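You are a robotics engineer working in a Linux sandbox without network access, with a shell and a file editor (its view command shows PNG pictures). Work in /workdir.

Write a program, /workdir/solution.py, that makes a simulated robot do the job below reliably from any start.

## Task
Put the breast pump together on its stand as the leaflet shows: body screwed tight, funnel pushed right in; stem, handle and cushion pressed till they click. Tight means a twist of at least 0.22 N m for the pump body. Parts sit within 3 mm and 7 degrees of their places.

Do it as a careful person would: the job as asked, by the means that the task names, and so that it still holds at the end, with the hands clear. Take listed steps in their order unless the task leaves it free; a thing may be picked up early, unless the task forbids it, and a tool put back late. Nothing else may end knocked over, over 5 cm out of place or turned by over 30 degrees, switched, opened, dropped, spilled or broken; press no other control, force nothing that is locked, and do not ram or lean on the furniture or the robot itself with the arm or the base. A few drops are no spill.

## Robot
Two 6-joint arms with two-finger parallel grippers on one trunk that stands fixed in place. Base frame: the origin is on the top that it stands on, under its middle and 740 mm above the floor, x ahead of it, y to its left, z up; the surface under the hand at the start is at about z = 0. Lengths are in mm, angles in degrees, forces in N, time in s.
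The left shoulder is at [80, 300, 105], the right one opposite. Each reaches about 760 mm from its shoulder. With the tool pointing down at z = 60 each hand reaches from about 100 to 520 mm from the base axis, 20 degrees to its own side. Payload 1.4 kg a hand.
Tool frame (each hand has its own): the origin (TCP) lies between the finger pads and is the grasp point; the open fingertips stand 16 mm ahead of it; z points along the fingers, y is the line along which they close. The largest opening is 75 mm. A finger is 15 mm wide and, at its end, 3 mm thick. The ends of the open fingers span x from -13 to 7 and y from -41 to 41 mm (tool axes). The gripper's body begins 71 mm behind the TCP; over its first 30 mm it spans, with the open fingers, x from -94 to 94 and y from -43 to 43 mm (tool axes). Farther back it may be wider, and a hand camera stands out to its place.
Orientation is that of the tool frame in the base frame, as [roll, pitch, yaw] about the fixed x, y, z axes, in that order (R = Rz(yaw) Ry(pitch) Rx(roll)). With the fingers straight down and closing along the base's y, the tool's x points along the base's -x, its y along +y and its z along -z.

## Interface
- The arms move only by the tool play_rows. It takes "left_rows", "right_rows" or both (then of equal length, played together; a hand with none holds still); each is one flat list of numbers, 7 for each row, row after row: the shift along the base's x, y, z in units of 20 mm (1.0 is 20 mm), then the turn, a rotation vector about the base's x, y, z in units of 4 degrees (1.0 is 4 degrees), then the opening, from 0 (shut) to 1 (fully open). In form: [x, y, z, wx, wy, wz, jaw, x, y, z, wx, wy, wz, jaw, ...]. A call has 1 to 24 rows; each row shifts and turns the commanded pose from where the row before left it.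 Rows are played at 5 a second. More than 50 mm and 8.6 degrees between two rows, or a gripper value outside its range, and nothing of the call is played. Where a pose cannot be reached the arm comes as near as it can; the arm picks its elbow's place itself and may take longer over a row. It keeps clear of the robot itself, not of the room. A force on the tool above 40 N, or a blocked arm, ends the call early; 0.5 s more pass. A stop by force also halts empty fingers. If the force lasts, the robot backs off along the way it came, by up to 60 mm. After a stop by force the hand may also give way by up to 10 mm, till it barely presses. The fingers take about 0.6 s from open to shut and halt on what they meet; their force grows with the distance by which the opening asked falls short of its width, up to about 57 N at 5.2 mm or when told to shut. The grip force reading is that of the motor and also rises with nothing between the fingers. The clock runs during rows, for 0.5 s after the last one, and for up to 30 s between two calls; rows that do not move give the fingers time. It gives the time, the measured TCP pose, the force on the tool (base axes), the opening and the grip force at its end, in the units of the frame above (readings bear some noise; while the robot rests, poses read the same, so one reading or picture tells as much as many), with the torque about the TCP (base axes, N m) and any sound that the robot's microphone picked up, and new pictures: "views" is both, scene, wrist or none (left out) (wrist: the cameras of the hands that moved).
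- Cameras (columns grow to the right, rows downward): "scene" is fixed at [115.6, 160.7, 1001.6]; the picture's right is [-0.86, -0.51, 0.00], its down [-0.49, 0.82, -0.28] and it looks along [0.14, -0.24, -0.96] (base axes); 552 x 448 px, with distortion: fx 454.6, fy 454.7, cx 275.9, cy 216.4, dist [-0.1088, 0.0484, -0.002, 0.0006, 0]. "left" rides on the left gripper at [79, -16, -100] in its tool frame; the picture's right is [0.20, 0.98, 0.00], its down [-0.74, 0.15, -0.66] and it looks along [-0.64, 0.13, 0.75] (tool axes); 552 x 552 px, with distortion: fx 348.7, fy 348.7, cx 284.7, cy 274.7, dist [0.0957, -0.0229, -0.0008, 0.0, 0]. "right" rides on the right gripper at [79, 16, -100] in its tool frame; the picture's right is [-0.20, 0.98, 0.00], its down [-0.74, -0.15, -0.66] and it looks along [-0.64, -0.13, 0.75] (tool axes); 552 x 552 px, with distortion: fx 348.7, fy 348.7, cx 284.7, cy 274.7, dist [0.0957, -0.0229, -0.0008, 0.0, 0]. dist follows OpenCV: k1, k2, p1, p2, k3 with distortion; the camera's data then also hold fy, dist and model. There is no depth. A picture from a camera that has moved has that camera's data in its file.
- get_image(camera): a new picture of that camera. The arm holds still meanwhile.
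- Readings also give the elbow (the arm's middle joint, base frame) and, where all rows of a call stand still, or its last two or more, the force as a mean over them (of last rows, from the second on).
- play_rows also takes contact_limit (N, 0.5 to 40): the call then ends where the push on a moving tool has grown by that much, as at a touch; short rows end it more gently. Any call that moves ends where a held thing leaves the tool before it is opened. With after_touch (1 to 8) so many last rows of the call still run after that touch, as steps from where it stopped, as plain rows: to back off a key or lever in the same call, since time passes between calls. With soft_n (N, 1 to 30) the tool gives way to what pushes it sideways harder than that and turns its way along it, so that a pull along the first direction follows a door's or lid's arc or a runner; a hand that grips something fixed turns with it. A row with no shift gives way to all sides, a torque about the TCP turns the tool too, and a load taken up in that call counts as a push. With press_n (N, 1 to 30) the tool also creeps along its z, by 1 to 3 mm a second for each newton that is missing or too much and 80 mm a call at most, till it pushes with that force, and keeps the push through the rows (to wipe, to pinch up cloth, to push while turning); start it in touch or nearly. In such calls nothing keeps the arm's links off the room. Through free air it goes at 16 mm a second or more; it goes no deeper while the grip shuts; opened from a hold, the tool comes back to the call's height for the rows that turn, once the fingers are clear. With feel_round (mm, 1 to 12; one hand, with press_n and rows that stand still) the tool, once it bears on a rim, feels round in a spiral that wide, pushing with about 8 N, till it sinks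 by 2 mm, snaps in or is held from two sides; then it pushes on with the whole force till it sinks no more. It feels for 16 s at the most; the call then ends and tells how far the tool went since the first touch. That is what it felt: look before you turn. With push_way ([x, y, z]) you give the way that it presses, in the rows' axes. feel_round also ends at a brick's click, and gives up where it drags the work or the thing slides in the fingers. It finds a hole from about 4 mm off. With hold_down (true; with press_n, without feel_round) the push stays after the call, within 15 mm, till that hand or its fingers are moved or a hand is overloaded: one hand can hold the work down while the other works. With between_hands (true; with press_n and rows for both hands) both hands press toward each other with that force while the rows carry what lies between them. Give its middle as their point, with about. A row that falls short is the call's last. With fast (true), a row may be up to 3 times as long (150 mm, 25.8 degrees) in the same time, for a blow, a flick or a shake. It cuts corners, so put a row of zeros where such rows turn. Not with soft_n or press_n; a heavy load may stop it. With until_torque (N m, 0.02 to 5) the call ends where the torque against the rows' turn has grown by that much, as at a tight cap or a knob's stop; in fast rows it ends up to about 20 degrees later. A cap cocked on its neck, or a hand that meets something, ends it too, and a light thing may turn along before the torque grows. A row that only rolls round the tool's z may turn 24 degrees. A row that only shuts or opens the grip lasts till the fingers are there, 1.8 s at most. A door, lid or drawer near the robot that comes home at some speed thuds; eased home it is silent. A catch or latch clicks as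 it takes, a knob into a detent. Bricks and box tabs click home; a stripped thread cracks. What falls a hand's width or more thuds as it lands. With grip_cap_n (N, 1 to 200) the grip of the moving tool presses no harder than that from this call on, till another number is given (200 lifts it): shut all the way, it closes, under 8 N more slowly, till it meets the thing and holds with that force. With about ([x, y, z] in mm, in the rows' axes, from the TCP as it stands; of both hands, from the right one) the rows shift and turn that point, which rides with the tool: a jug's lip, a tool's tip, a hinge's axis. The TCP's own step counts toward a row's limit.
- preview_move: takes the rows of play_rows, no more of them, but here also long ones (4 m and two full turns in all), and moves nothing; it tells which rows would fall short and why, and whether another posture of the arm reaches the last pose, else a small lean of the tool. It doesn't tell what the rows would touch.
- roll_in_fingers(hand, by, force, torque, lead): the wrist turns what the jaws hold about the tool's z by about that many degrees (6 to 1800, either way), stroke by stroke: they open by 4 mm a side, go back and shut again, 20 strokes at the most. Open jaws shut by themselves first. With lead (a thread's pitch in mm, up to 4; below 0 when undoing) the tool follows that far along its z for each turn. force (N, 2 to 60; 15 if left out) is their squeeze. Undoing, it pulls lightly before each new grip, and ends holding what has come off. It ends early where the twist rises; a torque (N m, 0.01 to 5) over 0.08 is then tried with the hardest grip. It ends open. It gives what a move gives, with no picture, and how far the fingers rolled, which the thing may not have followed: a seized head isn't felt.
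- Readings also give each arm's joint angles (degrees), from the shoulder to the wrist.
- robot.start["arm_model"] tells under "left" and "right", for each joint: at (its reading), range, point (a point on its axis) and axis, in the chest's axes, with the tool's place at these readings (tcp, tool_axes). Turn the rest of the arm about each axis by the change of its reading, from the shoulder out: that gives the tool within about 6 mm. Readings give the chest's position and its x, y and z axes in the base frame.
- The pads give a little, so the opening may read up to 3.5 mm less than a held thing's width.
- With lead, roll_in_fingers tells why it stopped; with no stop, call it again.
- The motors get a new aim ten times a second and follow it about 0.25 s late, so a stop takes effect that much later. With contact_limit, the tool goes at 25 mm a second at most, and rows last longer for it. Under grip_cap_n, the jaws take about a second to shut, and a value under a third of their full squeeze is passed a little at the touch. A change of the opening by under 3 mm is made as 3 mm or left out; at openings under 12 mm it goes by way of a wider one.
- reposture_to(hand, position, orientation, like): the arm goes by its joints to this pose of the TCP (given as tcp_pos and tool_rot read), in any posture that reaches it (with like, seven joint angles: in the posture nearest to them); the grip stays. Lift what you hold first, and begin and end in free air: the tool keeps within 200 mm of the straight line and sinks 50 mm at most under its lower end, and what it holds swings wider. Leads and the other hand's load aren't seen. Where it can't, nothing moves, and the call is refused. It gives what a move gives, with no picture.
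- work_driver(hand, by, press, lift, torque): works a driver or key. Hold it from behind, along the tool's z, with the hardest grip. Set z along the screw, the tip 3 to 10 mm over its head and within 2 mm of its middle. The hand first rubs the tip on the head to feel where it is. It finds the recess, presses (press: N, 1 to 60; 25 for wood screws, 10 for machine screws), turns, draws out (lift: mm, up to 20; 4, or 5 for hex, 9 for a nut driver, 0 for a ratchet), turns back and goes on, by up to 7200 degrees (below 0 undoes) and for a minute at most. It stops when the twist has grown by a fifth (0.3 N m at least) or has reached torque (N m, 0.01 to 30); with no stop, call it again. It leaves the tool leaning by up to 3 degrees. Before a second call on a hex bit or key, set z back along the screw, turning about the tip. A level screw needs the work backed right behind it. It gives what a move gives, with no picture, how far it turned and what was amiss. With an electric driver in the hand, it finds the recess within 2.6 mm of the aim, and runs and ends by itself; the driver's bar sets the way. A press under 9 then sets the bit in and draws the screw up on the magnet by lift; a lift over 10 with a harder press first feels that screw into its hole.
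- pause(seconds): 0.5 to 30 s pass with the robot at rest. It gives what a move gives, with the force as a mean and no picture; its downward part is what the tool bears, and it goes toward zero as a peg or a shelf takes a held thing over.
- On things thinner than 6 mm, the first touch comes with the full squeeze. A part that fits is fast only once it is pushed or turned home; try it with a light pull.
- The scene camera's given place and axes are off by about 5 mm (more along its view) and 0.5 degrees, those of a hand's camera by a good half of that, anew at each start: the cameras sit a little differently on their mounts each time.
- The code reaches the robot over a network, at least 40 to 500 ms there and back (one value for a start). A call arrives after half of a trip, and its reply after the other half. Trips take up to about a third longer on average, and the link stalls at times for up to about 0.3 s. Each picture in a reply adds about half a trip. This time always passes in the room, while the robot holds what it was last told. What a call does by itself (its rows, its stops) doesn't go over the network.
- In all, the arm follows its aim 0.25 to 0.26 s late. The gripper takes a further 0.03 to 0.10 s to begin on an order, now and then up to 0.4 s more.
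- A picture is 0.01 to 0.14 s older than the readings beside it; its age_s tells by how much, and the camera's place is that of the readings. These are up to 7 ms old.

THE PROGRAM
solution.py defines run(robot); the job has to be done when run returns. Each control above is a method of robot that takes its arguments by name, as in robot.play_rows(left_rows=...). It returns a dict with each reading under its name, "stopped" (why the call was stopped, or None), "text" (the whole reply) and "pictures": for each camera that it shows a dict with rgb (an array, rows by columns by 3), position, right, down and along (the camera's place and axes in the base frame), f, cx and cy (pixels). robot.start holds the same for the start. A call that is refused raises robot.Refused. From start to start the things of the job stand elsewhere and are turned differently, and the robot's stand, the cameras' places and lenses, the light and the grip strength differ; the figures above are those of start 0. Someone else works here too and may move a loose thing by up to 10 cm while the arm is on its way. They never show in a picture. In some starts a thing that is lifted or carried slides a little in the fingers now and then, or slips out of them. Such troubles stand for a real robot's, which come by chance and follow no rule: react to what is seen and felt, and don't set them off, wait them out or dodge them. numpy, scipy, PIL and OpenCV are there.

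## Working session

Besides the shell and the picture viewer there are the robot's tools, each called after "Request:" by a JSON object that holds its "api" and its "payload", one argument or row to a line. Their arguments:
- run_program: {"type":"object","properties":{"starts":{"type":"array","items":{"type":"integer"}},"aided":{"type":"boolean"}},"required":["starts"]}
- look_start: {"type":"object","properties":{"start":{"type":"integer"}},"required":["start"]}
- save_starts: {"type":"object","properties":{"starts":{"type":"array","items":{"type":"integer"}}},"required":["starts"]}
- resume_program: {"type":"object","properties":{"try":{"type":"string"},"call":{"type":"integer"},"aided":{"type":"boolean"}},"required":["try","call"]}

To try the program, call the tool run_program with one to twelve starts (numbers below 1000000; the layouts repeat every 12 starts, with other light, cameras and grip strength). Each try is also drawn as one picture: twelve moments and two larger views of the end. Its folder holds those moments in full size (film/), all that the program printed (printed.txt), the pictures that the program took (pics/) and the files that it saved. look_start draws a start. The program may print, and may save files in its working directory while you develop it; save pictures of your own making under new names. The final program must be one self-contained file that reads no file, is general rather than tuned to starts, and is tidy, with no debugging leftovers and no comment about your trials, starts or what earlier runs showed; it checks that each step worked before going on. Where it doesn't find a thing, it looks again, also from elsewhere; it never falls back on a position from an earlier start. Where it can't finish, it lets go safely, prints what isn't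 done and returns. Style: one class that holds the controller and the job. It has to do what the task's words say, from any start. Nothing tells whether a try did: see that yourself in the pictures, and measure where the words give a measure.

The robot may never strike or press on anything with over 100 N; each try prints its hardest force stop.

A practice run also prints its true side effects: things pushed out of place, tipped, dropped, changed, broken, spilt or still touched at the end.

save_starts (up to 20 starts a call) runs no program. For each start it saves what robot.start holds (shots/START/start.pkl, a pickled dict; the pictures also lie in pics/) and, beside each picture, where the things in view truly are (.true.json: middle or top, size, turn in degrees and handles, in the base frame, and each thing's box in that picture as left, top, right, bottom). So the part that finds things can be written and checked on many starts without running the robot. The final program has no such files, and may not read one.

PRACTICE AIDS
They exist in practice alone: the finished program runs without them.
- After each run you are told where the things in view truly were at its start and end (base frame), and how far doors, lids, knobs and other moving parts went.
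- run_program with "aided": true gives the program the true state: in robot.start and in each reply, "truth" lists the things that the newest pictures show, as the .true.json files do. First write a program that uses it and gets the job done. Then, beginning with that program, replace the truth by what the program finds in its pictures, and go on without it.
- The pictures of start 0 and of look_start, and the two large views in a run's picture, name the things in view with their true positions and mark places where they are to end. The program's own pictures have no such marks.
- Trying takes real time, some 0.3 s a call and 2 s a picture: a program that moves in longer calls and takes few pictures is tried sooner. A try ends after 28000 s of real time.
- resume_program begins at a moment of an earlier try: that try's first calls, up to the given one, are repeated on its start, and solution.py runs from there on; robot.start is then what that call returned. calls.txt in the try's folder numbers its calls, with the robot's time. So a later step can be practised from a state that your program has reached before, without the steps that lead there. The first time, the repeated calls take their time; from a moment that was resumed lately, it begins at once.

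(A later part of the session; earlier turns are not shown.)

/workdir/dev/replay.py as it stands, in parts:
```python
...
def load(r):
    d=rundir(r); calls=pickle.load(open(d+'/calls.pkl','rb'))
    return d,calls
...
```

```bash
cd /workdir; cat src/e_core.py
```

```text
# ---------------------------------------------------------------- the job

FIXED = union(lathe([(0, 0), (48, 0), (48, 80), (28, 110), (28, 700), (0, 700)], 8),
              *[moved(shape, shift(place * (1, 1, 0))) for place in SHOULDER.values()
                for shape in (box(-38, 38, 102, 0, 22), lathe([(0, 0), (45, 0), (45, 105), (0, 105)], 8))])
DRIFT = scatter((0.2, 0.2, 0.2, 0.5, 0.5, 0.5))
ROOM = 12.0
PAD_GIVE = 0.8


class PumpJob:
    """Keeps the estimate of the scene, moves the arms and works through the leaflet's steps."""

    def __init__(self, robot):
        self.robot = robot
        self.random = np.random.default_rng(0)
        self.nodes, self.arms, self.heard = {}, {}, ''
        self.seated = []
        self.cov = np.diag(np.tile([0.6, 0.6, 0.6, 3, 3, 3, 15, 15, 15], 2) ** 2)
        for k, hand in enumerate(SIDE):
            arm = self.arms[hand] = Record(at=slice(9 * k, 9 * k + 9), error=np.zeros(9), trim=np.zeros(6), opening=FULL_GAP,
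                                           held=None)
            self.read_arm(hand, robot.start)
            arm.aim = arm.q
            self.put(hand, None, EYE, DRIFT)
            self.put(hand + ' camera', hand, camera_mount(hand), scatter((0.25, 0.25, 0.25, 3, 3, 3)))
        scene = robot.start['pictures']['scene']
        turned = Rotation.from_matrix(np.array([scene['right'], scene['down'], scene['along']]).T).as_rotvec(degrees=True)
        self.put('scene camera', None, to_pose(np.r_[turned, scene['position']]), scatter((0.5, 0.5, 0.5, 5, 5, 10)))
        for hand, arm in self.arms.items():
            self.observe(hand, None, chain(hand, arm.q)[-1], np.diag([0, 0, 0, 1, 1, 1]) / 4.0 ** 2)

    # ------------------------------------------------------------ the estimate
    # Each hand, camera and thing is a node with a pose in its parent's frame. The filter's state holds
    # the errors of these poses and, for each arm, the errors of its joint readings and of its base.

    def put(self, name, parent, local, spread):
        """Starts a node anew, with nothing known of it but this pose and covariance."""
        if name not in self.nodes:
            self.nodes[name] = Record(at=slice(len(self.cov), len(self.cov) + 6))
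            self.cov = np.pad(self.cov, (0, 6))
        node = self.nodes[name]
        node.parent, node.local, node.known = parent, local, True
        self.cov[node.at] = self.cov[:, node.at] = 0
        self.cov[node.at, node.at] = spread

    def loosen(self, name, spread):
        at = self.nodes[name].at
        self.cov[at, at] += spread

    def things(self):
        return [name for name in SHAPES if name in self.nodes and self.nodes[name].known]

    def frames(self, hand, q):
        error = self.arms[hand].error
        return shift(error[6:]) @ chain(hand, q + error[:6])

    def solve(self, hand, T):
        """The joint readings at which the tool truly has these poses."""
        error = self.arms[hand].error
        return joint_angles(hand, shift(-error[6:]) @ T @ inv(self.nodes[hand].local)) - error[:6]

    def locate(self, name):
        """A node's pose in the base frame, and how that turns and shifts with the filter's state."""
        if name is None:
            return EYE, np.zeros((6, len(self.cov)))
        node = self.nodes[name]
        T, J = self.locate(node.parent)
        if name in SIDE:
            arm, s = self.arms[name], SIDE[name]
            links = self.frames(name, arm.q)
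            axes = [sign * adjoint(link)[:, axis] for link, axis, sign in zip(links, (2, 1, 1, 1, 2, 0), (-s, 1, 1, 1, s, -s))]
            T, J[:, arm.at] = links[-1], np.c_[np.array(axes).T, np.eye(6)[:, 3:]]
        T = T @ node.local
        J[:, node.at] = adjoint(T)
        return T, J

    def where(self, name):
        return self.locate(name)[0]

    def relative(self, name, reference):
        (T, J), (base, J_base) = self.locate(name), self.locate(reference)
        return inv(base) @ T, adjoint(inv(T)) @ (J - J_base)

    def observe(self, name, reference, seen, information):
        """Takes in that a node was seen at this pose in the frame of another."""
        T, J = self.relative(name, reference)
        gain = self.cov @ J.T @ np.linalg.solve(np.eye(6) + information @ J @ self.cov @ J.T, information)
        change = gain @ to_vector(inv(T) @ seen)
        self.cov -= gain @ (J @ self.cov)
        self.cov = (self.cov + self.cov.T) / 2
        for arm in self.arms.values():
            arm.error = arm.error + change[arm.at]
        for node in self.nodes.values():
            node.local = node.local @ to_pose(change[node.at])

    def attach(self, name, parent):
        """From now on the node moves with this parent."""
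        node, A = self.nodes[name], np.eye(len(self.cov))
        node.local, A[node.at] = self.relative(name, parent)
        node.parent, self.cov = parent, A @ self.cov @ A.T

    def lineage(self, name):
        return [] if name is None else [name] + self.lineage(self.nodes[name].parent)

    def riding_on(self, name):
        return [thing for thing in self.things() if name in self.lineage(thing)]

    # ------------------------------------------------------------ the arms

    def read_arm(self, hand, reply):
        arm = self.arms[hand]
        turned = Rotation.from_euler('xyz', reply[hand + '_tool_rot'], degrees=True).as_rotvec(degrees=True)
        arm.q = joint_angles(hand, to_pose(np.r_[turned, reply[hand + '_tcp_pos']]))
        arm.gap, arm.force = reply[hand + '_finger_gap'], np.array(reply[hand + '_ft_force'])
        arm.torque = np.array(reply[hand + '_wrist_torque'])

    def call(self, control, **arguments):
        reply = getattr(self.robot, control)(**arguments)
        self.heard += reply['text'].lower()
        for hand, arm in self.arms.items() if control != 'get_image' else ():
            before = arm.q
            self.read_arm(hand, reply)
            node, kept = self.nodes[hand], np.exp(-np.abs(arm.q - before).max() / 50)
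            node.local = to_pose(kept * to_vector(node.local))
            self.cov[node.at] *= kept
            self.cov[:, node.at] *= kept
            self.loosen(hand, (1 - kept ** 2) * DRIFT)
        return reply

    def play(self, paths, **options):
        """Plays a list of joint angles for each given hand, then a row at rest; tells whether they ran through."""
        count, rows = max(len(path) for path in paths.values()) + 1, {}
        for hand, path in paths.items():
            arm = self.arms[hand]
            q = np.array([arm.aim, *path])
            T = chain(hand, q[np.minimum(np.arange(count + 1), len(path))])[:, -1]
            rows[hand] = np.c_[np.diff(T[:, :3, 3], axis=0) / 20, to_vector(T[1:] @ inv(T[:-1]))[:, :3] / 4,
                               np.full(count, arm.opening / FULL_GAP)]
            arm.aim = q[-1]
        for k in range(0, count, 24):
            reply = self.call('play_rows', **{hand + '_rows': r[k:k + 24].ravel().tolist() for hand, r in rows.items()}, **options)
            if reply['stopped'] or any('out of reach' in key for key in reply):
                for hand in paths:
                    self.arms[hand].aim, self.arms[hand].trim = self.arms[hand].q, np.zeros(6)
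                return False
        return True

    def joint_steps(self, hand, a, b, step, angle):
        """Joint angles from a, which is left out, to b, so close that the tool moves by no more than step and angle."""
        T = chain(hand, np.linspace(a, b, 9))[:, -1]
        x = to_vector(inv(T[:-1]) @ T[1:])
        n = int(np.ceil(8 * max(norm(x[:, 3:], axis=1).max() / step, norm(x[:, :3], axis=1).max() / angle, 0.1)))
        return np.linspace(a, b, n + 1)[1:]

    def follow(self, hand, poses, **options):
        """Takes the tool through these true poses."""
        arm, q = self.arms[hand], self.solve(hand, np.array(poses))
        if leeway(q).min() < -2:
            raise RuntimeError(f'the {hand} arm cannot reach that far')
        q = np.r_[[arm.aim], q + arm.trim]
        return self.play({hand: np.concatenate([self.joint_steps(hand, a, b, 40, 8) for a, b in zip(q, q[1:])])}, **options)

    def move(self, hand, T, step=12.0, **options):
        return self.follow(hand, between(self.where(hand), T, step, step / 2.5), **options)

    def settle(self, hand, T, tolerance=0.4):
        """Makes up for the joints' give and friction until the tool is at T."""
        arm = self.arms[hand]
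        for _ in range(4):
            miss = to_vector(inv(self.where(hand)) @ T)
            if norm(miss[3:]) < tolerance and norm(miss[:3]) < 1.5 * tolerance:
                return
            arm.trim = np.clip(arm.aim - arm.q, -2, 2)
            self.follow(hand, [T])

    def set_opening(self, hand, opening, **options):
        self.arms[hand].opening = opening
        self.play({hand: [self.arms[hand].aim] * 3}, **options)

    # ------------------------------------------------------------ keeping clear

    def balls(self, hand, q, gap):
        """Centres, for each set of joint angles, and radii of the balls that fill an arm."""
        links = self.frames(hand, q)
        groups = [(links[..., k, :, :], np.array(balls, float)) for k, balls in LINK_BALLS.items()]
        groups.append((links[..., 6, :, :] @ self.nodes[hand].local, hand_balls(hand, gap)))
        return np.concatenate([apply(T, balls[:, :3]) for T, balls in groups], -2), np.concatenate([b[:, 3] for _, b in groups])

    def solids(self, names, view_from=EYE):
        poses = {name: view_from @ self.where(name) for name in names}
        return [(poses[name] @ frame, solid) for name in names for frame, solid in SHAPES[name].solids]

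    def clearance(self, hand, q, gap=None, ignore=(), laden=False, alone=False):
        """The least room round an arm at each set of joint angles; laden counts what it holds, alone leaves out the other arm."""
        arm, other = self.arms[hand], self.arms[OTHER[hand]]
        centres, radii = self.balls(hand, q, arm.gap if gap is None else gap)
        own = norm(centres[:, :6] - centres[:, -4, None], axis=2).min(1) - radii[0] - radii[-4]
        carried = self.riding_on(hand)
        if laden and carried:
            load = np.concatenate([apply(self.relative(name, hand)[0], SKINS[name]) for name in carried])
            centres = np.concatenate([centres, apply(self.frames(hand, q)[:, -1] @ self.nodes[hand].local, load)], 1)
            radii = np.r_[radii, np.ones(len(load))]
        centres, radii = centres[:, 2:], radii[2:]
        points = centres.reshape(-1, 3)
        obstacles = self.solids([name for name in self.things() if name not in carried and name not in ignore])
        room = np.minimum(distance(obstacles + FIXED.solids, points), points[:, 2])
        if not alone:
            theirs, sizes = self.balls(OTHER[hand], other.q, other.gap)
            coarse = (sizes > 10) | (np.arange(len(sizes)) % 5 == 0)
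            near = np.flatnonzero((np.abs(points - theirs.mean(0)) < np.abs(theirs - theirs.mean(0)).max(0) + 110).all(1))
            room[near] = np.minimum(room[near], (cdist(points[near], theirs[coarse]) - sizes[coarse] - 10).min(1))
        return np.minimum(own, (room.reshape(len(q), -1) - radii).min(1))

    def route(self, hand, goal):
        """Joint angles to pass through on a free way to the goal."""
        start = self.arms[hand].q
        ends = np.array([start, goal])
        tight, tips = self.clearance(hand, ends, laden=True) - 1, chain(hand, ends)[:, -1, :3, 3]

        def free(*corners):
            for a, b in zip(corners, corners[1:]):
                q = self.joint_steps(hand, a, b, 10, 4)
                wanted = (tight + 0.1 * cdist(chain(hand, q)[:, -1, :3, 3], tips)).min(1).clip(max=ROOM)
                if (leeway(q) < min(leeway(ends).min(), 2)).any() or (self.clearance(hand, q, laden=True) < wanted).any():
                    return False
            return True

        def shortened(way):
            for k in range(len(way) - 2, 0, -1):
                if free(way[k - 1], way[k + 1]):
                    del way[k]
            return way[1:]

        if free(start, goal):
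            return [goal]
        trees = [[start]], [[goal]]
        for attempt in range(400):
            ours, theirs = trees[attempt % 2], trees[1 - attempt % 2]
            way = ours[0 if attempt < 8 else self.random.integers(len(ours))]
            if attempt < 8:
                q = way[-1] + np.array([0, -1, 0, 0.3, 0, 0]) * 7 * (1 + attempt // 2)
            else:
                q = way[-1] + self.random.normal(size=(6, 6)) * self.random.uniform(4, 30)
                q = np.clip(q, JOINT_LOW + 4, JOINT_HIGH - 4)
                q = q[self.clearance(hand, q, laden=True).argmax()]
            q = np.clip(q, JOINT_LOW + 4, JOINT_HIGH - 4)
            if free(way[-1], q):
                ours.append(way + [q])
                for rest in sorted(theirs, key=lambda w: norm(w[-1] - q))[:2]:
                    if free(q, rest[-1]):
                        return shortened((ours[-1] + rest[::-1])[::1 - attempt % 2 * 2])
        raise RuntimeError(f'no free way for the {hand} arm')

    def travel(self, hand, T):
        """Takes the tool to T on a way that keeps clear of everything known."""
        arm, goal = self.arms[hand], self.solve(hand, T)
        if leeway(goal) < -1:
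            raise RuntimeError(f'the {hand} arm cannot reach that far')
        corners, path = [arm.aim] + self.route(hand, goal), []
        for a, b in zip(corners, corners[1:]):
            path += [*self.joint_steps(hand, a, b, 30, 8), b]
        arm.trim = np.zeros(6)
        if not self.play({hand: path}):
            raise RuntimeError(f'the {hand} arm was stopped on its way')

    def rest(self, hand):
        T = shift(SHOULDER[hand] + (170, 50 * SIDE[hand], 125)) @ aimed(15 * SIDE[hand], 25)
        if np.abs(self.arms[hand].q - self.solve(hand, T)).max() > 5:
            self.travel(hand, T)

    # ------------------------------------------------------------ measuring

    def picture(self, camera):
        view = make_view(self.call('get_image', camera=camera)['pictures'][camera])
        view.camera = camera + ' camera'
        return view

    def cover(self, view, name):
        """What may hide a thing, in the camera's frame."""
        W = inv(self.where(view.camera))
        balls = [self.balls(hand, arm.q, arm.gap) for hand, arm in self.arms.items()]
        balls = np.concatenate([np.c_[apply(W, centres), radii + 0.8] for centres, radii in balls])
        return Record(balls=balls[(balls[:, 2] > 0) & (norm(balls[:, :3], axis=1) > balls[:, 3] + 15)],
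                      solids=self.solids([thing for thing in self.things() if thing != name], W))

    def calibrate_mount(self, hand, picture):
        """Finds how a hand's camera sits from where the fingers show in its picture."""
        view, shape, bare = make_view(picture), jaws(self.arms[hand].gap), Record(balls=np.zeros((0, 4)), solids=[])
        C, J = self.relative(hand, hand + ' camera')
        fits = [refine(view, shape, C @ shift(offset), C, J @ self.cov @ J.T, bare, (14, 10, 8, 6, 4, 3, 2, 1.5))
                for offset in np.r_[np.zeros((1, 3)), 4 * np.eye(3), -4 * np.eye(3)]]
        fit = max(fits, key=lambda f: f.quality)
        if fit.quality > 0.4:
            self.observe(hand, hand + ' camera', fit.pose, softened(fit.information, scatter((0.1, 0.1, 0.1, 0.3, 0.3, 0.3))))

    def shape(self, name):
        """A thing's shape as it is now: a soft part is squashed between the fingers."""
        for hand, arm in self.arms.items():
            if arm.held == name and PARTS[name].soft:
                across, S = self.relative(hand, name)[0][:3, 1], EYE.copy()
                S[:3, :3] -= np.outer(across, across) * np.clip(1 - (arm.gap + PAD_GIVE) / arm.width, 0, 0.5)
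                return moved(SHAPES[name], S)
        return SHAPES[name]

    def fit(self, view, name, slack=0.0, starts=(EYE,)):
        """The best fit of a thing near where it is expected, or None where too little of it would show."""
        shape, cover = self.shape(name), self.cover(view, name)
        C, J = self.relative(name, view.camera)
        spread = J @ self.cov @ J.T + slack
        line = outline(view, shape, C, cover, step=4)
        if line.shown < 0.3 or line.weight.sum() < 8:
            return None
        motion = edge_motion(view, line, C)
        blur = np.sqrt(np.percentile((motion @ spread * motion).sum(1), 90))
        poses = [C @ start for start in starts]
        if blur > 1.5:
            slid = [found for T in poses for found in slide(view, shape, T, 3 * blur + 3, cover)]
            poses = [C] + [T for _, T in sorted(slid, key=lambda found: -found[0])[:3]]
        firmness = np.linalg.inv(spread + scatter((0.5,) * 6))
        fits = [refine(view, shape, T, C, 4 * spread + scatter((1.5, 1.5, 1.5, 1, 1, 1)), cover) for T in poses]
        for fit in fits:
            miss = to_vector(inv(C) @ fit.pose)
            fit.surprise = miss @ firmness @ miss
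        return max(fits, key=lambda f: f.quality * min(1, f.shown / line.shown + 0.2) - 0.002 * min(f.surprise, 50))

    def take_in(self, view, name, fit):
        sight = inv(fit.pose)[:3, 3] - SKINS[name].mean(0)
        noise = scatter((0.4, 0.4, 0.4, 0.25, 0.25, 0.25), shift(SKINS[name].mean(0)))
        noise[3:, 3:] += np.outer(sight, sight) * (0.2 / np.ptp(SKINS[name], axis=0).mean() + 0.008) ** 2
        self.observe(name, view.camera, fit.pose, softened(fit.information, noise / fit.shown))

    def measure(self, view, name):
        """Updates a thing from a picture: True where it was seen, False where it is missing, None where it is hidden."""
        fit = self.fit(view, name)
        if fit is None:
            return None
        if fit.quality < GOOD_FIT:
            return False
        self.take_in(view, name, fit)
        return True

    def look(self, camera, *names):
        view = self.picture(camera)
        return [self.measure(view, name) for name in names]
```

```bash
cd /workdir; cat src/f_job.py dev/harness.py dev/exp.py solution.py dev/build.sh dev/lg.sh dev/fits.py
```

```text
    # ------------------------------------------------------------ gripping

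    def viewpoint(self, hand, point, reach, apart_from=None):
        """A free tool pose from which the hand's camera sees a point from about this far, below the fingers."""
        bearing = heading(point - SHOULDER[hand])
        swing, tilt, far = (g.ravel() for g in np.meshgrid(np.arange(-75, 76, 15), np.arange(0, 71, 10), (1, 1.2, 1.5)))
        sight = unit(np.array([0, -0.36, 1]))
        T = shift(point) @ aimed(bearing + swing, tilt) @ shift(-apply(camera_mount(hand), np.outer(far * reach, sight)))
        q = self.solve(hand, T)
        cost = np.abs(swing) / 90 + np.abs(tilt - 25) / 40 + 3 * far
        eyes = apply(T, camera_mount(hand)[:3, 3])
        if apart_from is not None:
            cost += np.abs(angle_between(eyes - point, apart_from - point) - 90) / 25
        centres, radii = self.balls(OTHER[hand], self.arms[OTHER[hand]].q, self.arms[OTHER[hand]].gap)
        cost += 2 * hidden_by_balls(np.c_[centres, radii + 5][radii > 5], point, eyes).any(1)
        cost += 2 * hidden(self.solids([n for n in self.things() if distance(self.solids([n]), point[None])[0] > 25]), point, eyes)
        fine = np.flatnonzero(leeway(q) > 4)
        fine = fine[self.clearance(hand, q[fine], laden=True) > 20] if len(fine) else fine
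        return T[fine[cost[fine].argmin()]] if len(fine) else None

    def rate_grips(self, hand, name, part_poses, grips, lift, wanted, alone=True):
        """Cost of holding a part at these poses with these grips, and of the way out along lift; inf where it cannot be done."""
        tools = part_poses @ grips.pose
        shape, tools = tools.shape[:-2], tools.reshape(-1, 4, 4)
        opening = np.broadcast_to(grips.opening, shape).ravel()
        q = self.solve(hand, shift(np.outer((0, 0.5, 1), lift))[:, None] @ tools)
        left = leeway(q).min(0)
        cost = np.where((left > 3) & np.broadcast_to(wanted, shape).ravel(), 3 / np.maximum(left, 1), np.inf)
        for gap in np.unique(opening):
            k = np.flatnonzero(np.isfinite(cost) & (opening == gap))
            if len(k):
                room = self.clearance(hand, q[:, k].reshape(-1, 6), gap, [name], alone=alone).reshape(3, -1).min(0)
                cost[k] += np.where(room > 0.5, 1.5 / np.maximum(room, 0.5), np.inf)
        return (cost + np.nan_to_num(np.abs(q[0, :, 4] - 90) / 90 + np.abs(q[0, :, 5]) / 200)).reshape(shape)

    def choose_grip(self, name):
        """The hand and grip that suit both taking a part up and putting it in its place."""
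        part, grips, options = PARTS[name], GRIPS[name], []
        T, seat = self.where(name), self.where(part.on) @ part.seat
        for hand in SIDE:
            take = self.rate_grips(hand, name, T, grips, UP * (part.lift + 15), np.isfinite(grips.cost)) + grips.cost
            give = self.rate_grips(hand, name, seat, grips, seat[:3, 2] * (part.depth + 10), np.isfinite(take).any(1)[:, None])
            cost = take + (give if part.keyed else give.min(1, keepdims=True))
            k = np.unravel_index(cost.argmin(), cost.shape)
            options.append(Record(cost=cost[k], hand=hand, pose=grips.pose[k], width=grips.width[k[0], 0], opening=grips.opening[k[0], 0]))
        return min(options, key=lambda option: option.cost)

    def pick(self, name, grip):
        hand, arm, part = grip.hand, self.arms[grip.hand], PARTS[name]
        self.rest(OTHER[hand])
        self.set_opening(hand, FULL_GAP)
        self.travel(hand, self.viewpoint(hand, apply(self.where(name), SKINS[name].mean(0)), 200))
        self.look(hand, name)
        arm.opening = grip.opening
        self.travel(hand, rise(part.lift + 15) @ self.where(name) @ grip.pose)
        self.look(hand, name)
        self.settle(hand, rise(part.lift + 15) @ self.where(name) @ grip.pose, 1.0)
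        self.move(hand, rise(3) @ self.where(name) @ grip.pose)
        self.look(hand, name)
        self.settle(hand, self.where(name) @ grip.pose)
        self.set_opening(hand, 0, grip_cap_n=part.squeeze)
        self.attach(name, hand)
        arm.held, arm.width = name, grip.width
        self.loosen(name, scatter((2, 3, 2, 0.7, 1.5, 0.7), grip.pose))
        self.centre_in_fingers(hand, name)
        self.move(hand, rise(part.lift + 15) @ self.where(hand), 8)
        self.look(hand, name)

    def centre_in_fingers(self, hand, name):
        """Takes in that the closed fingers hold a round part with its axis midway between them."""
        G = self.relative(name, hand)[0]
        pad = inv(G) @ shift((0, 0, 8))
        axis = unit(G[:3, 2] * (1, 0, 1))
        straight = G @ to_pose(np.r_[G[:3, :3].T @ np.cross(G[:3, 2], axis) * np.degrees(1), 0, 0, 0])
        straight = shift((0, -apply(straight, UP * pad[2, 3])[1], 0)) @ straight
        frame = rise(pad[2, 3]) @ rz(heading(pad[:3, 1]) - 90)
        self.observe(name, hand, straight, np.linalg.inv(scatter((1.5, 1e3, 1e3, 1e3, 0.4, 1e3), frame)))

    def hover(self, hand, name):
        """Brings the held part just before its place, lined up with it; gives its spin there."""
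        part, G = PARTS[name], inv(self.relative(name, hand)[0])
        seat = self.where(part.on) @ part.seat
        spins = np.arange(0, 1 if part.keyed else 360, 5)
        held = Record(pose=G, opening=min(FULL_GAP, self.arms[hand].gap + 10))
        cost = self.rate_grips(hand, name, seat @ rz(spins), held, seat[:3, 2] * (part.depth + 15), True)
        if not np.isfinite(cost.min()):
            raise RuntimeError(f'the {name} cannot be brought to its place in this grip')
        spin = spins[cost.argmin()]
        self.travel(hand, self.tool_for(hand, name, spin, part.depth + 15))
        self.look(hand, part.on, name)
        helper = OTHER[hand]
        mouth = apply(seat, UP * (part.depth + 5))
        T = self.viewpoint(helper, mouth, 210, self.where(hand + ' camera')[:3, 3])
        if T is not None:
            self.travel(helper, T)
            self.look(helper, part.on, name)
        self.move(hand, self.tool_for(hand, name, spin, part.depth + 6))
        self.settle(hand, self.tool_for(hand, name, spin, part.depth + 4))
        self.look(hand, part.on, name)
        if T is not None:
            self.look(helper, part.on, name)
        self.settle(hand, self.tool_for(hand, name, spin, part.depth + 2))
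        return spin

    def tool_for(self, hand, name, spin, height):
        """The tool's pose when the held part is this far short of its place."""
        part = PARTS[name]
        return self.where(part.on) @ part.seat @ rz(spin) @ rise(height) @ inv(self.relative(name, hand)[0])

    def let_go(self, hand, name):
        arm, part = self.arms[hand], PARTS[name]
        self.attach(name, part.on)
        arm.held = None
        self.loosen(name, scatter((1, 1, 1, 0.7, 0.7, 1)))
        self.set_opening(hand, min(FULL_GAP, arm.gap + 16))
        self.move(hand, shift(self.where(name)[:3, 2] * (part.lift + 10)) @ self.where(hand), 8)


def run(robot):
    PumpJob(robot).run()
import sys, pickle, time, os, traceback
sys.path.insert(0,'/workdir/dev')
import pump
from pump import *
np.set_printoptions(precision=1,suppress=True,linewidth=200)
NAME={'stand':'pump stand','bottle':'milk collecting bottle','body':'pump body','valve':'duckbill valve','diaphragm':'pump diaphragm','stem':'pull stem','funnel':'pump funnel','cushion':'funnel cushion','handle':'pump handle','grey tray':'grey drying tray','blue tray':'blue drying tray','leaflet':'breast pump leaflet'}
MID={'stand':(0,0,12),'bottle':(0,0,48),'body':(-10.8,0,47),'valve':(0,0,18.5),'diaphragm':(0,0,15),'stem':(0,0,16.5),'funnel':(0,0,35),'cushion':(0,0,14.5),'handle':(22.5,0,-30),'grey tray':(0,0,15.5),'blue tray':(0,0,53),'leaflet':(0,0,132.5)}
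def truth_of(L,name):
    for t in L.get('truth',[]) or []:
        if t['name']==NAME[name]: return t
def truepose(t,name):
    c=np.array(t['centre'],float); c[2]=t['foot_top_z'][0]+t['size'][2]/2
    return shift(c)@rz(t['yaw'])@shift(-np.array(MID[name]))
def draw(view,items,size=300,pad=15):
    ls=[outline(view,s,C,cv,step=1.5) for s,C,cv in items]
    px=np.concatenate([l.pixels for l in ls])
    if not len(px): return np.zeros((50,50,3),np.uint8)
    lo=np.maximum(px.min(0)-pad,0).astype(int); hi=(px.max(0)+pad).astype(int)
    crop=view.rgb[lo[1]:hi[1],lo[0]:hi[0]]; z=size/max(crop.shape[:2])
    im=cv2.resize(crop,None,fx=z,fy=z,interpolation=cv2.INTER_CUBIC)
    for j,l in enumerate(ls):
        for p in ((l.pixels-lo+.5)*z-.5).round().astype(int):
            if 0<=p[1]<im.shape[0] and 0<=p[0]<im.shape[1]: im[p[1],p[0]]=[(255,0,0),(0,0,255),(0,200,0)][j%3]
    return np.ascontiguousarray(im[::-1,::-1]) if view.rgb.shape[0]==552 else im
def tile(ims,path,width=1500):
    rows=[[]]; w=0
    for im in ims:
        if w+im.shape[1]>width and rows[-1]: rows.append([]); w=0
        rows[-1].append(im); w+=im.shape[1]
    W=max(sum(i.shape[1] for i in r) for r in rows); out=np.zeros((sum(max(i.shape[0] for i in r) for r in rows),W,3),np.uint8); y=0
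    for r in rows:
        x=0
        for i in r: out[y:y+i.shape[0],x:x+i.shape[1]]=i; x+=i.shape[1]
        y+=max(i.shape[0] for i in r)
    cv2.imwrite(path,out[...,::-1])
_mv=pump.make_view
def make_view(p):
    v=_mv(p); v.rgb=np.asarray(p['rgb']); return v
pump.make_view=make_view
class Dev(PumpJob):
    verbose=False
    def __init__(s,robot,ck=None):
        s.n=0; s.last=robot.start; s.out=open('log.txt','w',buffering=1); s.calls=[('start',{},s.strip(robot.start))]; s.truth={}
        s.note(robot.start); os.makedirs('fits',exist_ok=True)
        if ck: s.__dict__.update(pickle.load(open(ck,'rb'))); s.robot=robot
        else: super().__init__(robot)
    def strip(s,L): return {k:({c:{a:b for a,b in p.items() if a!='rgb'} for c,p in v.items()} if k=='pictures' else v) for k,v in L.items()}
    def note(s,L):
        for n in NAME:
            t=truth_of(L,n)
            if t: s.truth[n]=t
    def say(s,*a): print(f'[{s.n}]',*a,file=s.out)
    def ck(s,tag=''):
        pickle.dump({k:v for k,v in s.__dict__.items() if k not in('robot','out','last','calls')},open(f'ck{s.n}.pkl','wb')); s.say('CHECKPOINT',tag,'cpu',round(time.process_time()))
    def dump(s): pickle.dump(s.calls,open('calls.pkl','wb'))
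    def call(s,control,**a):
        s.n+=1; L=s.last=super().call(control,**a); s.calls.append((control,a,s.strip(L))); s.note(L)
        extra=[l for l in L['text'].split('\n') if l.strip() and not l.startswith(('time','left_','right_','chest','left joints','right joints'))] if control!='get_image' else []
        if extra or L['stopped']: s.say('  !',control,L['stopped'],extra)
        return L
    def tr(s,name):
        t=truth_of(s.last,name)
        if not t: return ''
        T=s.where(name); return f"true {t['centre']} z{t['foot_top_z']} t{t['tilt']} y{t['yaw']:.0f} err {apply(T,MID[name])-t['centre']} t{angle_between(T[:3,2],UP):.1f} y{heading(T[:3,0]):.0f}"
    def brief(s,name):
        t=truth_of(s.last,name)
        return f"e{apply(s.where(name),MID[name])-t['centre']} t{t['tilt']}" if t else ''
    def fit(s,view,name,*a,**k):
        C=s.relative(name,view.camera)[0]; f=super().fit(view,name,*a,**k)
        if f is None: s.say('   ',view.camera[:5],name,'hidden'); return f
        s.say('   ',view.camera[:5],name,f'q{f.quality:.2f} s{f.shown:.2f} sur{f.surprise:.0f}',to_vector(inv(C)@f.pose),s.brief(name))
        im=draw(view,[(s.shape(name),f.pose,s.cover(view,name))]); cv2.putText(im,f'{s.n} {name[:5]} {f.quality:.2f}',(2,12),0,.45,(255,255,0)); cv2.imwrite(f'fits/{s.n:03d}_{name.replace(" ","")}.png',im[...,::-1])
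        return f
    def take_in(s,view,name,fit):
        super().take_in(view,name,fit); t=s.tr(name)
        if t and s.verbose: s.say('        ',t)
    def seed(s):
        for n,t in s.truth.items():
            loose=(.15,.15,5 if n in('body','handle','grey tray','blue tray','leaflet') else .5,4,4,.5)
            s.put(n,None,truepose(t,n),scatter(loose))
from harness import *
class Exp(Dev):
    def begin(s):
        s.seed()
        for h in SIDE: s.calibrate_mount(h,s.robot.start['pictures'][h])
        s.look('scene',*[n for n in s.things() if n!='leaflet'])
        for h in SIDE: s.look(h,*[n for n in s.things() if n in PARTS or n=='stand'])
        for h in SIDE: s.rest(h)
        s.get(); s.seed_missing()
    def get(s): s.call('get_image',camera='scene')
    def seed_missing(s):
        for n,t in s.truth.items():
            if n not in s.nodes: s.put(n,None,truepose(t,n),scatter((.5,.5,5 if n in('body','handle') else .5,4,4,.5)))
    def state(s,h,name,tag=''):
        a=s.arms[h]; p=PARTS[name]; R=inv(s.where(p.on)@p.seat)@s.where(name)
        s.say(tag,'rel',R[:3,3],'tilt',round(angle_between(R[:3,2],UP),1),'lag',to_vector(chain(h,a.q)[-1]@inv(chain(h,a.aim)[-1]))[:3],chain(h,a.q)[-1,:3,3]-chain(h,a.aim)[-1,:3,3],'F',a.force,'T',[float(x) for x in a.torque],'gap',a.gap,[c[2] for c in s.calls if h+'_finger_force' in c[2]][-1][h+'_finger_force'])
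    def push(s,h,name,spin,heights,fmax=15):
        a=s.arms[h]; p=PARTS[name]; axis=(s.where(p.on)@p.seat)[:3,2]; f0=None
        for z in heights:
            s.follow(h,[s.tool_for(h,name,spin,z)]); s.state(h,name,f'z={z}')
            if f0 is None: f0=a.force
            if (a.force-f0)@axis>fmax: break
    def show(s,*names):
        s.get()
        s.say('   TRUE',*[f"{n} {t['centre']} z{t['foot_top_z']} t{t['tilt']} y{t['yaw']:.0f} |" for n in names for t in [truth_of(s.last,n)] if t])
def go(robot,f,ck=None):
    s=Exp(robot,ck)
    try: f(s)
    except Exception: s.say(traceback.format_exc()); print('EXC')
    s.dump()
import sys; sys.path.insert(0,'/workdir/dev')
from exp import *
def f(s):
    name='body'
    g=s.choose_grip(name); h=g.hand; a=s.arms[h]; s.say(name,h,g.cost,angle_between(g.pose[:3,2],-UP))
    s.pick(name,g); s.state(h,name,'held')
    spin=s.hover(h,name); s.ck(); d=PARTS[name].depth
    s.push(h,name,spin,np.arange(d+1,-10,-3.),8); s.show('stand','bottle','valve','body'); s.ck()
    for k in range(6):
        T=s.where(h); ax=s.where('bottle'); z=(inv(ax)@s.where(name))[2,3]
        A=np.arange(0,-150,-5); Ts=spun(T,A,ax); ok=(leeway(s.solve(h,Ts))>4)&(s.clearance(h,np.nan_to_num(s.solve(h,Ts)),ignore=['body'])>2); end=A[ok.argmin()-1]; s.say('turn',end)
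        for b in np.linspace(0,end,4):
            s.follow(h,[rise(-5)@spun(T,c,ax) for c in np.minimum(np.linspace(b+20,b,5),0)[(b==0)*4:]]); s.state(h,name,f'a={b:.0f}')
        s.show('stand','bottle','valve','body')
        s.follow(h,[s.where(h)]); s.attach(name,'bottle'); s.set_opening(h,60); s.ck()
        T=s.where(h); A=np.arange(0,170,5); Ts=spun(T,A,ax); ok=(leeway(s.solve(h,Ts))>4)&(s.clearance(h,np.nan_to_num(s.solve(h,Ts)),ignore=['body'])>2); n=ok.argmin()
        s.follow(h,list(Ts[:n])); s.settle(h,Ts[n-1]); s.set_opening(h,0); s.attach(name,h)
def run(robot): go(robot,f,'/workdir/runs/009_start0/ck116.pkl')
cd /workdir/src && cat [a-z]_*.py > /workdir/dev/pump.py
# usage: lg.sh run from to [grep -v pattern]
awk -v a=$2 -v b=$3 '{ if (match($0,/^\[[0-9]+\]/)) n=substr($0,2,RLENGTH-2)+0; if (n>=a && n<=b) print }' /workdir/runs/$1*/log.txt | grep -v -E "${4:-hidden}" | sed -E 's/ +/ /g; s/\[ /[/g; s/\.0\b//g' | cut -c1-${W:-200}
import sys,glob,cv2; sys.path.insert(0,'/workdir/dev')
from harness import tile
run=glob.glob(f'/workdir/runs/{sys.argv[1]}*')[0]; lo,hi=int(sys.argv[2]),int(sys.argv[3]); names=sys.argv[4:]
fs=[f for f in sorted(glob.glob(run+'/fits/*.png')) if lo<=int(f.split('/')[-1].split('_')[0])<=hi and (not names or any(n in f.split('/')[-1] for n in names))]
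tile([cv2.imread(f)[...,::-1] for f in fs[:24]],'/workdir/pics/m.png',1500); print(len(fs))
```

View /workdir/start0/pics/000_scene.png

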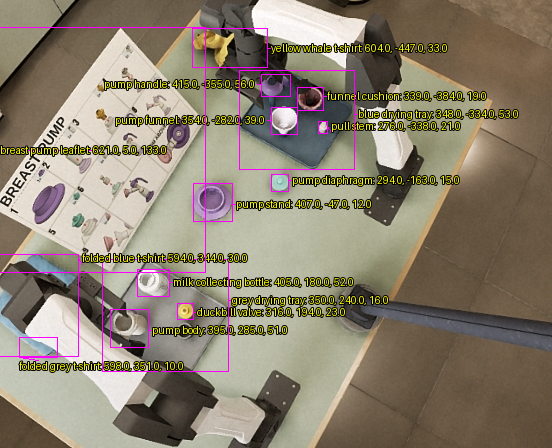

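```bash
cd /workdir; ls runs runs/010_start0; tail -30 runs/010_start0/calls.txt | cut -c1-150; W=220 sh dev/lg.sh 010 140 200; python -c "
import json
for t in json.load(open('shots/0/pics/000_scene.true.json')): print(t)
" | cut -c1-400
```

```text
runs:
002_start10
003_start0
004_start1
005_start0
006_start2
006_start8
006_start9
007_start0
008_start0
009_start0
010_start0

runs/010_start0:
calls.pkl
calls.txt
ck148.pkl
ck156.pkl
ck163.pkl
ck172.pkl
ck185.pkl
ck198.pkl
ck211.pkl
ck224.pkl
film
film.png
fits
log.txt
pics
printed.txt
solution.py
201 257.0 s play_rows
202 258.1 s play_rows
203 259.1 s play_rows
204 260.9 s play_rows
205 262.0 s play_rows
206 264.0 s play_rows
207 266.1 s play_rows
208 268.1 s play_rows
209 268.2 s get_image
210 269.3 s play_rows
211 271.2 s play_rows
212 276.4 s play_rows
213 277.4 s play_rows
214 278.5 s play_rows
215 279.5 s play_rows
216 280.6 s play_rows
217 282.4 s play_rows
218 283.4 s play_rows
219 285.5 s play_rows
220 287.5 s play_rows
221 289.6 s play_rows
222 289.7 s get_image
223 290.8 s play_rows
224 292.7 s play_rows
225 297.9 s play_rows
226 298.9 s play_rows
227 300.0 s play_rows
228 301.0 s play_rows
229 302.0 s play_rows
230 303.9 s play_rows
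[143] left body q0.71 s0.89 sur1 [0. -0.1 -0. -0.1 0.6 -0.4] e[3.4 2.3 1.3] t0
[144] right bottle q0.47 s0.45 sur1 [-0.2 -0.1 -0.1 -0.5 -0. -0.3] e[1.2 0.8 1.1] t0
[144] right body q0.58 s0.95 sur4 [-0.6 0.7 -0.1 1.2 0.1 -0.3] e[3.4 2.3 1.3] t0
[148] CHECKPOINT cpu 3
[149] z=15 rel [-0. -0.4 14.5] tilt 0.2 lag [0.4 -0. 0.1] [-0.5 0.1 -1.8] F [1.7 -2.2 0.9] T [0, 0.03, 0.01] gap 41.9 57.3
[150] z=12 rel [-0.2 -0.5 11.8] tilt 0.3 lag [0.4 0.1 0.1] [-0.4 0.3 -1.5] F [0.3 -1.3 2.2] T [0.03, 0.02, -0.01] gap 41.9 57
[151] z=9 rel [-0.1 -1.2 8.5] tilt 0.3 lag [0.4 0.1 0.1] [-1.1 0.6 -1.8] F [1.8 -3.5 2.3] T [0.01, 0.07, 0] gap 41.9 56.2
[152] z=6 rel [-0.2 -0.9 7.9] tilt 0.1 lag [0.3 0. 0. ] [-0.9 0.8 0.6] F [3.2 -3.3 5.7] T [0.17, 0.13, -0.01] gap 41.9 57.2
[153] z=3 rel [0. -0.9 7.4] tilt 0.2 lag [0.1 -0.2 0. ] [-1.4 1. 3. ] F [0.5 -1.5 7.2] T [0.26, 0.23, -0.02] gap 41.9 56.8
[154] z=0 rel [-0.3 2.4 6.9] tilt 0.9 lag [-0.4 -0.7 0. ] [0.7 0.4 5.4] F [0. 0.2 8.5] T [0.3, 0.16, 0] gap 41.9 56.7
[155] z=-3 rel [0. 3.8 6.4] tilt 1.3 lag [-0.7 -1. 0.1] [1.1 -0. 7.9] F [-0.2 -0.4 11.2] T [0.41, 0.23, 0.03] gap 41.9 57
[156] TRUE stand [407, -46, 12] z[0, 24] t0 y-99 | bottle [407, -47, 53] z[5, 101] t0 y-124 | valve [407, -47, 95] z[77, 114] t0 y178 | body [414, -39, 142] z[95, 189] t0 y-129 |
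[156] CHECKPOINT cpu 3
[156] turn -55
[157] a=0 rel [0.1 3.9 6.9] tilt 1.8 lag [-0.1 -0.4 0. ] [-1. 0.7 4.1] F [-0.3 -0.8 9.8] T [0.31, 0.23, -0.02] gap 41.9 56.9
[158] a=-18 rel [1.2 4.7 6.9] tilt 2 lag [-0.5 -0.2 0.5] [0. 0.9 3.9] F [-5.3 3.1 3.5] T [0.18, 0.09, 0.06] gap 41.9 56.6
[159] a=-37 rel [3.3 4.3 7.1] tilt 2.1 lag [-0.6 -0.1 0.5] [-0.2 0.1 4.2] F [-4.8 3.7 2.9] T [0.12, 0.01, 0.04] gap 41.9 57.2
[160] a=-55 rel [5.8 2.9 7.3] tilt 2.2 lag [-0.7 -0.1 0.7] [-1.3 -0.8 4.6] F [4.4 -2. 8.9] T [0.16, 0.05, 0.13] gap 41.9 56.8
[161] TRUE stand [407, -46, 12] z[0, 24] t0 y-99 | bottle [407, -47, 53] z[5, 101] t1 y-125 | valve [407, -47, 96] z[77, 114] t1 y177 | body [417, -49, 142] z[94, 189] t1 y177 |
[163] CHECKPOINT cpu 3
[165] turn -100
[166] a=0 rel [5.2 2.9 7.5] tilt 2.5 lag [-0. -0.3 -0.1] [-0.3 1.3 3.2] F [1. -3.7 7.8] T [0.1, 0.31, -0.01] gap 41 57
[167] a=-33 rel [6.7 2.8 7.5] tilt 2.6 lag [-0.3 -0.5 0.4] [1.7 -0.6 2.8] F [-1.9 0.6 3.7] T [0.17, 0.16, 0.04] gap 41 57.7
[168] a=-67 rel [7.2 -0.4 7.7] tilt 2.6 lag [-0.7 -0.3 0.3] [1.1 -1.7 2.9] F [-2.9 1.3 0.6] T [0.04, 0.01, 0.06] gap 41 57.6
[169] a=-100 rel [6.5 -4.9 7.4] tilt 2.4 lag [-0.7 0.1 0.1] [-1.2 -2.7 2.9] F [6. -3.5 7.7] T [0.19, 0.08, 0.05] gap 41 56.9
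[170] TRUE stand [407, -46, 12] z[0, 24] t0 y-99 | bottle [407, -47, 53] z[5, 102] t1 y-123 | valve [406, -46, 96] z[77, 114] t1 y-175 | body [405, -56, 141] z[93, 189] t1 y86 |
[172] CHECKPOINT cpu 3
[178] turn -100
[179] a=0 rel [7.8 -5.7 6.5] tilt 2.3 lag [0.1 -0.3 0.1] [-0.3 1.1 2.3] F [3.1 -3.9 7.7] T [0.1, 0.26, -0.03] gap 41.2 56.6
[180] a=-33 rel [3.7 -6.1 6.4] tilt 1.9 lag [-0.2 -0.6 0.5] [1.9 -0.1 2.2] F [1.6 -2. 6.4] T [0.18, 0.15, 0.07] gap 41.2 56.5
[181] a=-67 rel [0.6 -6.2 6.4] tilt 1.7 lag [-0.6 -0.4 0.4] [1.6 -1.6 2.2] F [-3.6 2.1 -0.3] T [0, -0.01, 0.03] gap 41.2 57.1
[182] a=-100 rel [-1.9 -5.7 6.4] tilt 1.7 lag [-0.6 -0.1 0.3] [-1. -2.5 2.1] F [-4.7 2.6 0.5] T [0.01, 0, 0.01] gap 41.2 56.9
[183] TRUE stand [407, -46, 12] z[0, 24] t0 y-99 | bottle [406, -47, 53] z[5, 102] t1 y-126 | valve [405, -48, 96] z[77, 115] t1 y-179 | body [395, -45, 140] z[92, 188] t1 y-14 |
[185] CHECKPOINT cpu 3
[191] turn -105
[192] a=0 rel [-1. -5.5 5.9] tilt 1.8 lag [-0.4 -0.4 -0.2] [-1. -0.4 3.7] F [2.8 -3.3 9.5] T [0.04, 0.31, -0.03] gap 40.1 56.6
[193] a=-35 rel [-4.2 -0.1 6.3] tilt 2.1 lag [-0.7 -0.8 0.5] [1.1 -1.5 3.4] F [1.6 -2.8 5.2] T [0.11, 0.19, 0.03] gap 40.1 56.9
[194] a=-70 rel [-3.3 3.8 6. ] tilt 1.9 lag [-1. -0.3 0.3] [1.1 -3.9 3.4] F [-2.1 2.2 -0.2] T [-0.07, 0, 0.05] gap 40.1 57.2
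[195] a=-105 rel [-0.6 4.1 5.6] tilt 2.1 lag [-1.4 0.1 0.1] [-1.7 -4.4 4.1] F [-4.4 3.7 0.8] T [-0.05, 0.07, 0.03] gap 40 57.3
[196] TRUE stand [407, -46, 12] z[0, 24] t0 y-99 | bottle [407, -47, 53] z[5, 102] t1 y-129 | valve [405, -48, 96] z[77, 115] t1 y178 | body [409, -38, 140] z[92, 188] t1 y-117 |
[198] CHECKPOINT cpu 3
time_s
things
```

```bash
cd /workdir; python -c "
import json
for t in json.load(open('shots/0/pics/000_scene.true.json'))['things']: print({k:v for k,v in t.items() if k!='box'})
" | cut -c1-400; ls pics | head -80; python - <<'E'
import pickle
c=pickle.load(open('runs/010_start0/calls.pkl','rb'))
print(c[45][0],c[45][1].keys()); print(c[44][2]['text']); print([k for k in c[44][2]])
E
```

```text
{'name': 'pump stand', 'centre': [407.0, -47.0, 12.0], 'size': [92.0, 92.0, 24.0], 'yaw': -99.0, 'tilt': 0, 'foot_top_z': [0.0, 24.0]}
{'name': 'milk collecting bottle', 'centre': [405.0, 180.0, 52.0], 'size': [50.0, 50.0, 96.0], 'yaw': -90.0, 'tilt': 0, 'foot_top_z': [4.0, 100.0]}
{'name': 'duckbill valve', 'centre': [316.0, 194.0, 23.0], 'size': [33.0, 33.0, 37.0], 'yaw': -164.0, 'tilt': 0, 'foot_top_z': [4.0, 41.0]}
{'name': 'pump diaphragm', 'centre': [294.0, -163.0, 15.0], 'size': [41.0, 41.0, 30.0], 'yaw': -10.0, 'tilt': 0, 'foot_top_z': [0.0, 30.0]}
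{'name': 'pump funnel', 'centre': [354.0, -282.0, 39.0], 'size': [61.0, 59.0, 70.0], 'yaw': -91.0, 'tilt': 0, 'foot_top_z': [4.0, 74.0]}
{'name': 'pump body', 'centre': [395.0, 285.0, 51.0], 'size': [81.0, 50.0, 94.0], 'yaw': -90.0, 'tilt': 0, 'foot_top_z': [4.0, 98.0]}
{'name': 'pull stem', 'centre': [276.0, -338.0, 21.0], 'size': [19.0, 19.0, 33.0], 'yaw': -91.0, 'tilt': 0, 'foot_top_z': [4.0, 37.0]}
{'name': 'pump handle', 'centre': [415.0, -355.0, 56.0], 'size': [94.0, 49.0, 104.0], 'yaw': -91.0, 'tilt': 0, 'foot_top_z': [4.0, 108.0]}
{'name': 'funnel cushion', 'centre': [339.0, -384.0, 19.0], 'size': [59.0, 59.0, 29.0], 'yaw': -91.0, 'tilt': 0, 'foot_top_z': [4.0, 33.0]}
{'name': 'blue drying tray', 'centre': [348.0, -334.0, 53.0], 'size': [200.0, 220.0, 106.0], 'yaw': -91.0, 'tilt': 0, 'foot_top_z': [0.0, 106.0]}
{'name': 'grey drying tray', 'centre': [350.0, 240.0, 16.0], 'size': [200.0, 220.0, 31.0], 'yaw': -90.0, 'tilt': 0, 'foot_top_z': [0.0, 31.0]}
{'name': 'folded blue t-shirt', 'centre': [594.0, 344.0, 30.0], 'size': [180.0, 199.0, 20.0], 'yaw': 91.0, 'tilt': 0, 'foot_top_z': [20.0, 41.0]}
{'name': 'folded grey t-shirt', 'centre': [598.0, 351.0, 10.0], 'size': [180.0, 199.0, 20.0], 'yaw': 89.0, 'tilt': 0, 'foot_top_z': [-2.0, 22.0]}
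{'name': 'yellow whale t-shirt', 'centre': [604.0, -447.0, 33.0], 'corners': [[526.0, -492.0, 2.0], [691.0, -519.0, 15.0], [686.0, -379.0, 8.0], [534.0, -370.0, 6.0]], 'top_z': 103.0, 'own_corners': [[692.0, -412.0, 13.0], [610.0, -407.0, 2.0], [527.0, -379.0, 4.0], [639.0, -539.0, 1.0]], 'lies_open': 0.21, 'neck': [523.0, -485.0, 6.0]}
{'name': 'breast pump leaflet', 'centre': [621.0, 5.0, 133.0], 'size': [420.0, 193.0, 265.0], 'yaw': -87.0, 'tilt': 0, 'foot_top_z': [0.0, 265.0]}
leaf0.png
lefts.png
m.png
m2.png
rights.png
scenes0.png
scenes1.png
get_image dict_keys(['camera'])
time: 188.1
left_tcp_pos: [405.4, -35.7, 203.1]
left_tool_rot: [-175.7, 40.5, 91.8]
left_ft_force: [4.4, -2.0, 8.9]
left_wrist_torque: [0.16, 0.05, 0.13]
left_finger_gap: 41.9
left_finger_force: 56.8
left_joint angles: [36.3, 39.2, 0.0, 37.3, 79.3, 56.2, -46.1]
left_elbow: [209.9, 189.0, 309.9]
right_tcp_pos: [374.6, -118.3, 161.4]
right_tool_rot: [-176.8, 60.1, -111.3]
right_ft_force: [-0.2, -0.1, 0.7]
right_wrist_torque: [0.02, 0.04, -0.02]
right_finger_gap: 75.1
right_finger_force: 0.2
right_joint angles: [15.3, -11.9, 0.0, 123.0, 20.5, 48.6, -32.2]
right_elbow: [26.9, -309.1, 363.0]
left joints allow a turn about the tool's z of: [70.0, -30.0]
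chest position: [-0.1, 0.0, 105.1]
chest axes: [[1.0, 0.0, 0.0001], [0.0, 1.0, 0.0], [-0.0001, 0.0, 1.0]]
['stopped', 'text', 'time', 'left_tcp_pos', 'left_tool_rot', 'left_ft_force', 'left_wrist_torque', 'left_finger_gap', 'left_finger_force', 'left_joint angles', 'left_elbow', 'right_tcp_pos', 'right_tool_rot', 'right_ft_force', 'right_wrist_torque', 'right_finger_gap', 'right_finger_force', 'right_joint angles', 'right_elbow', "left joints allow a turn about the tool's z of", 'chest position', 'chest axes', 'truth', 'pictures']
```

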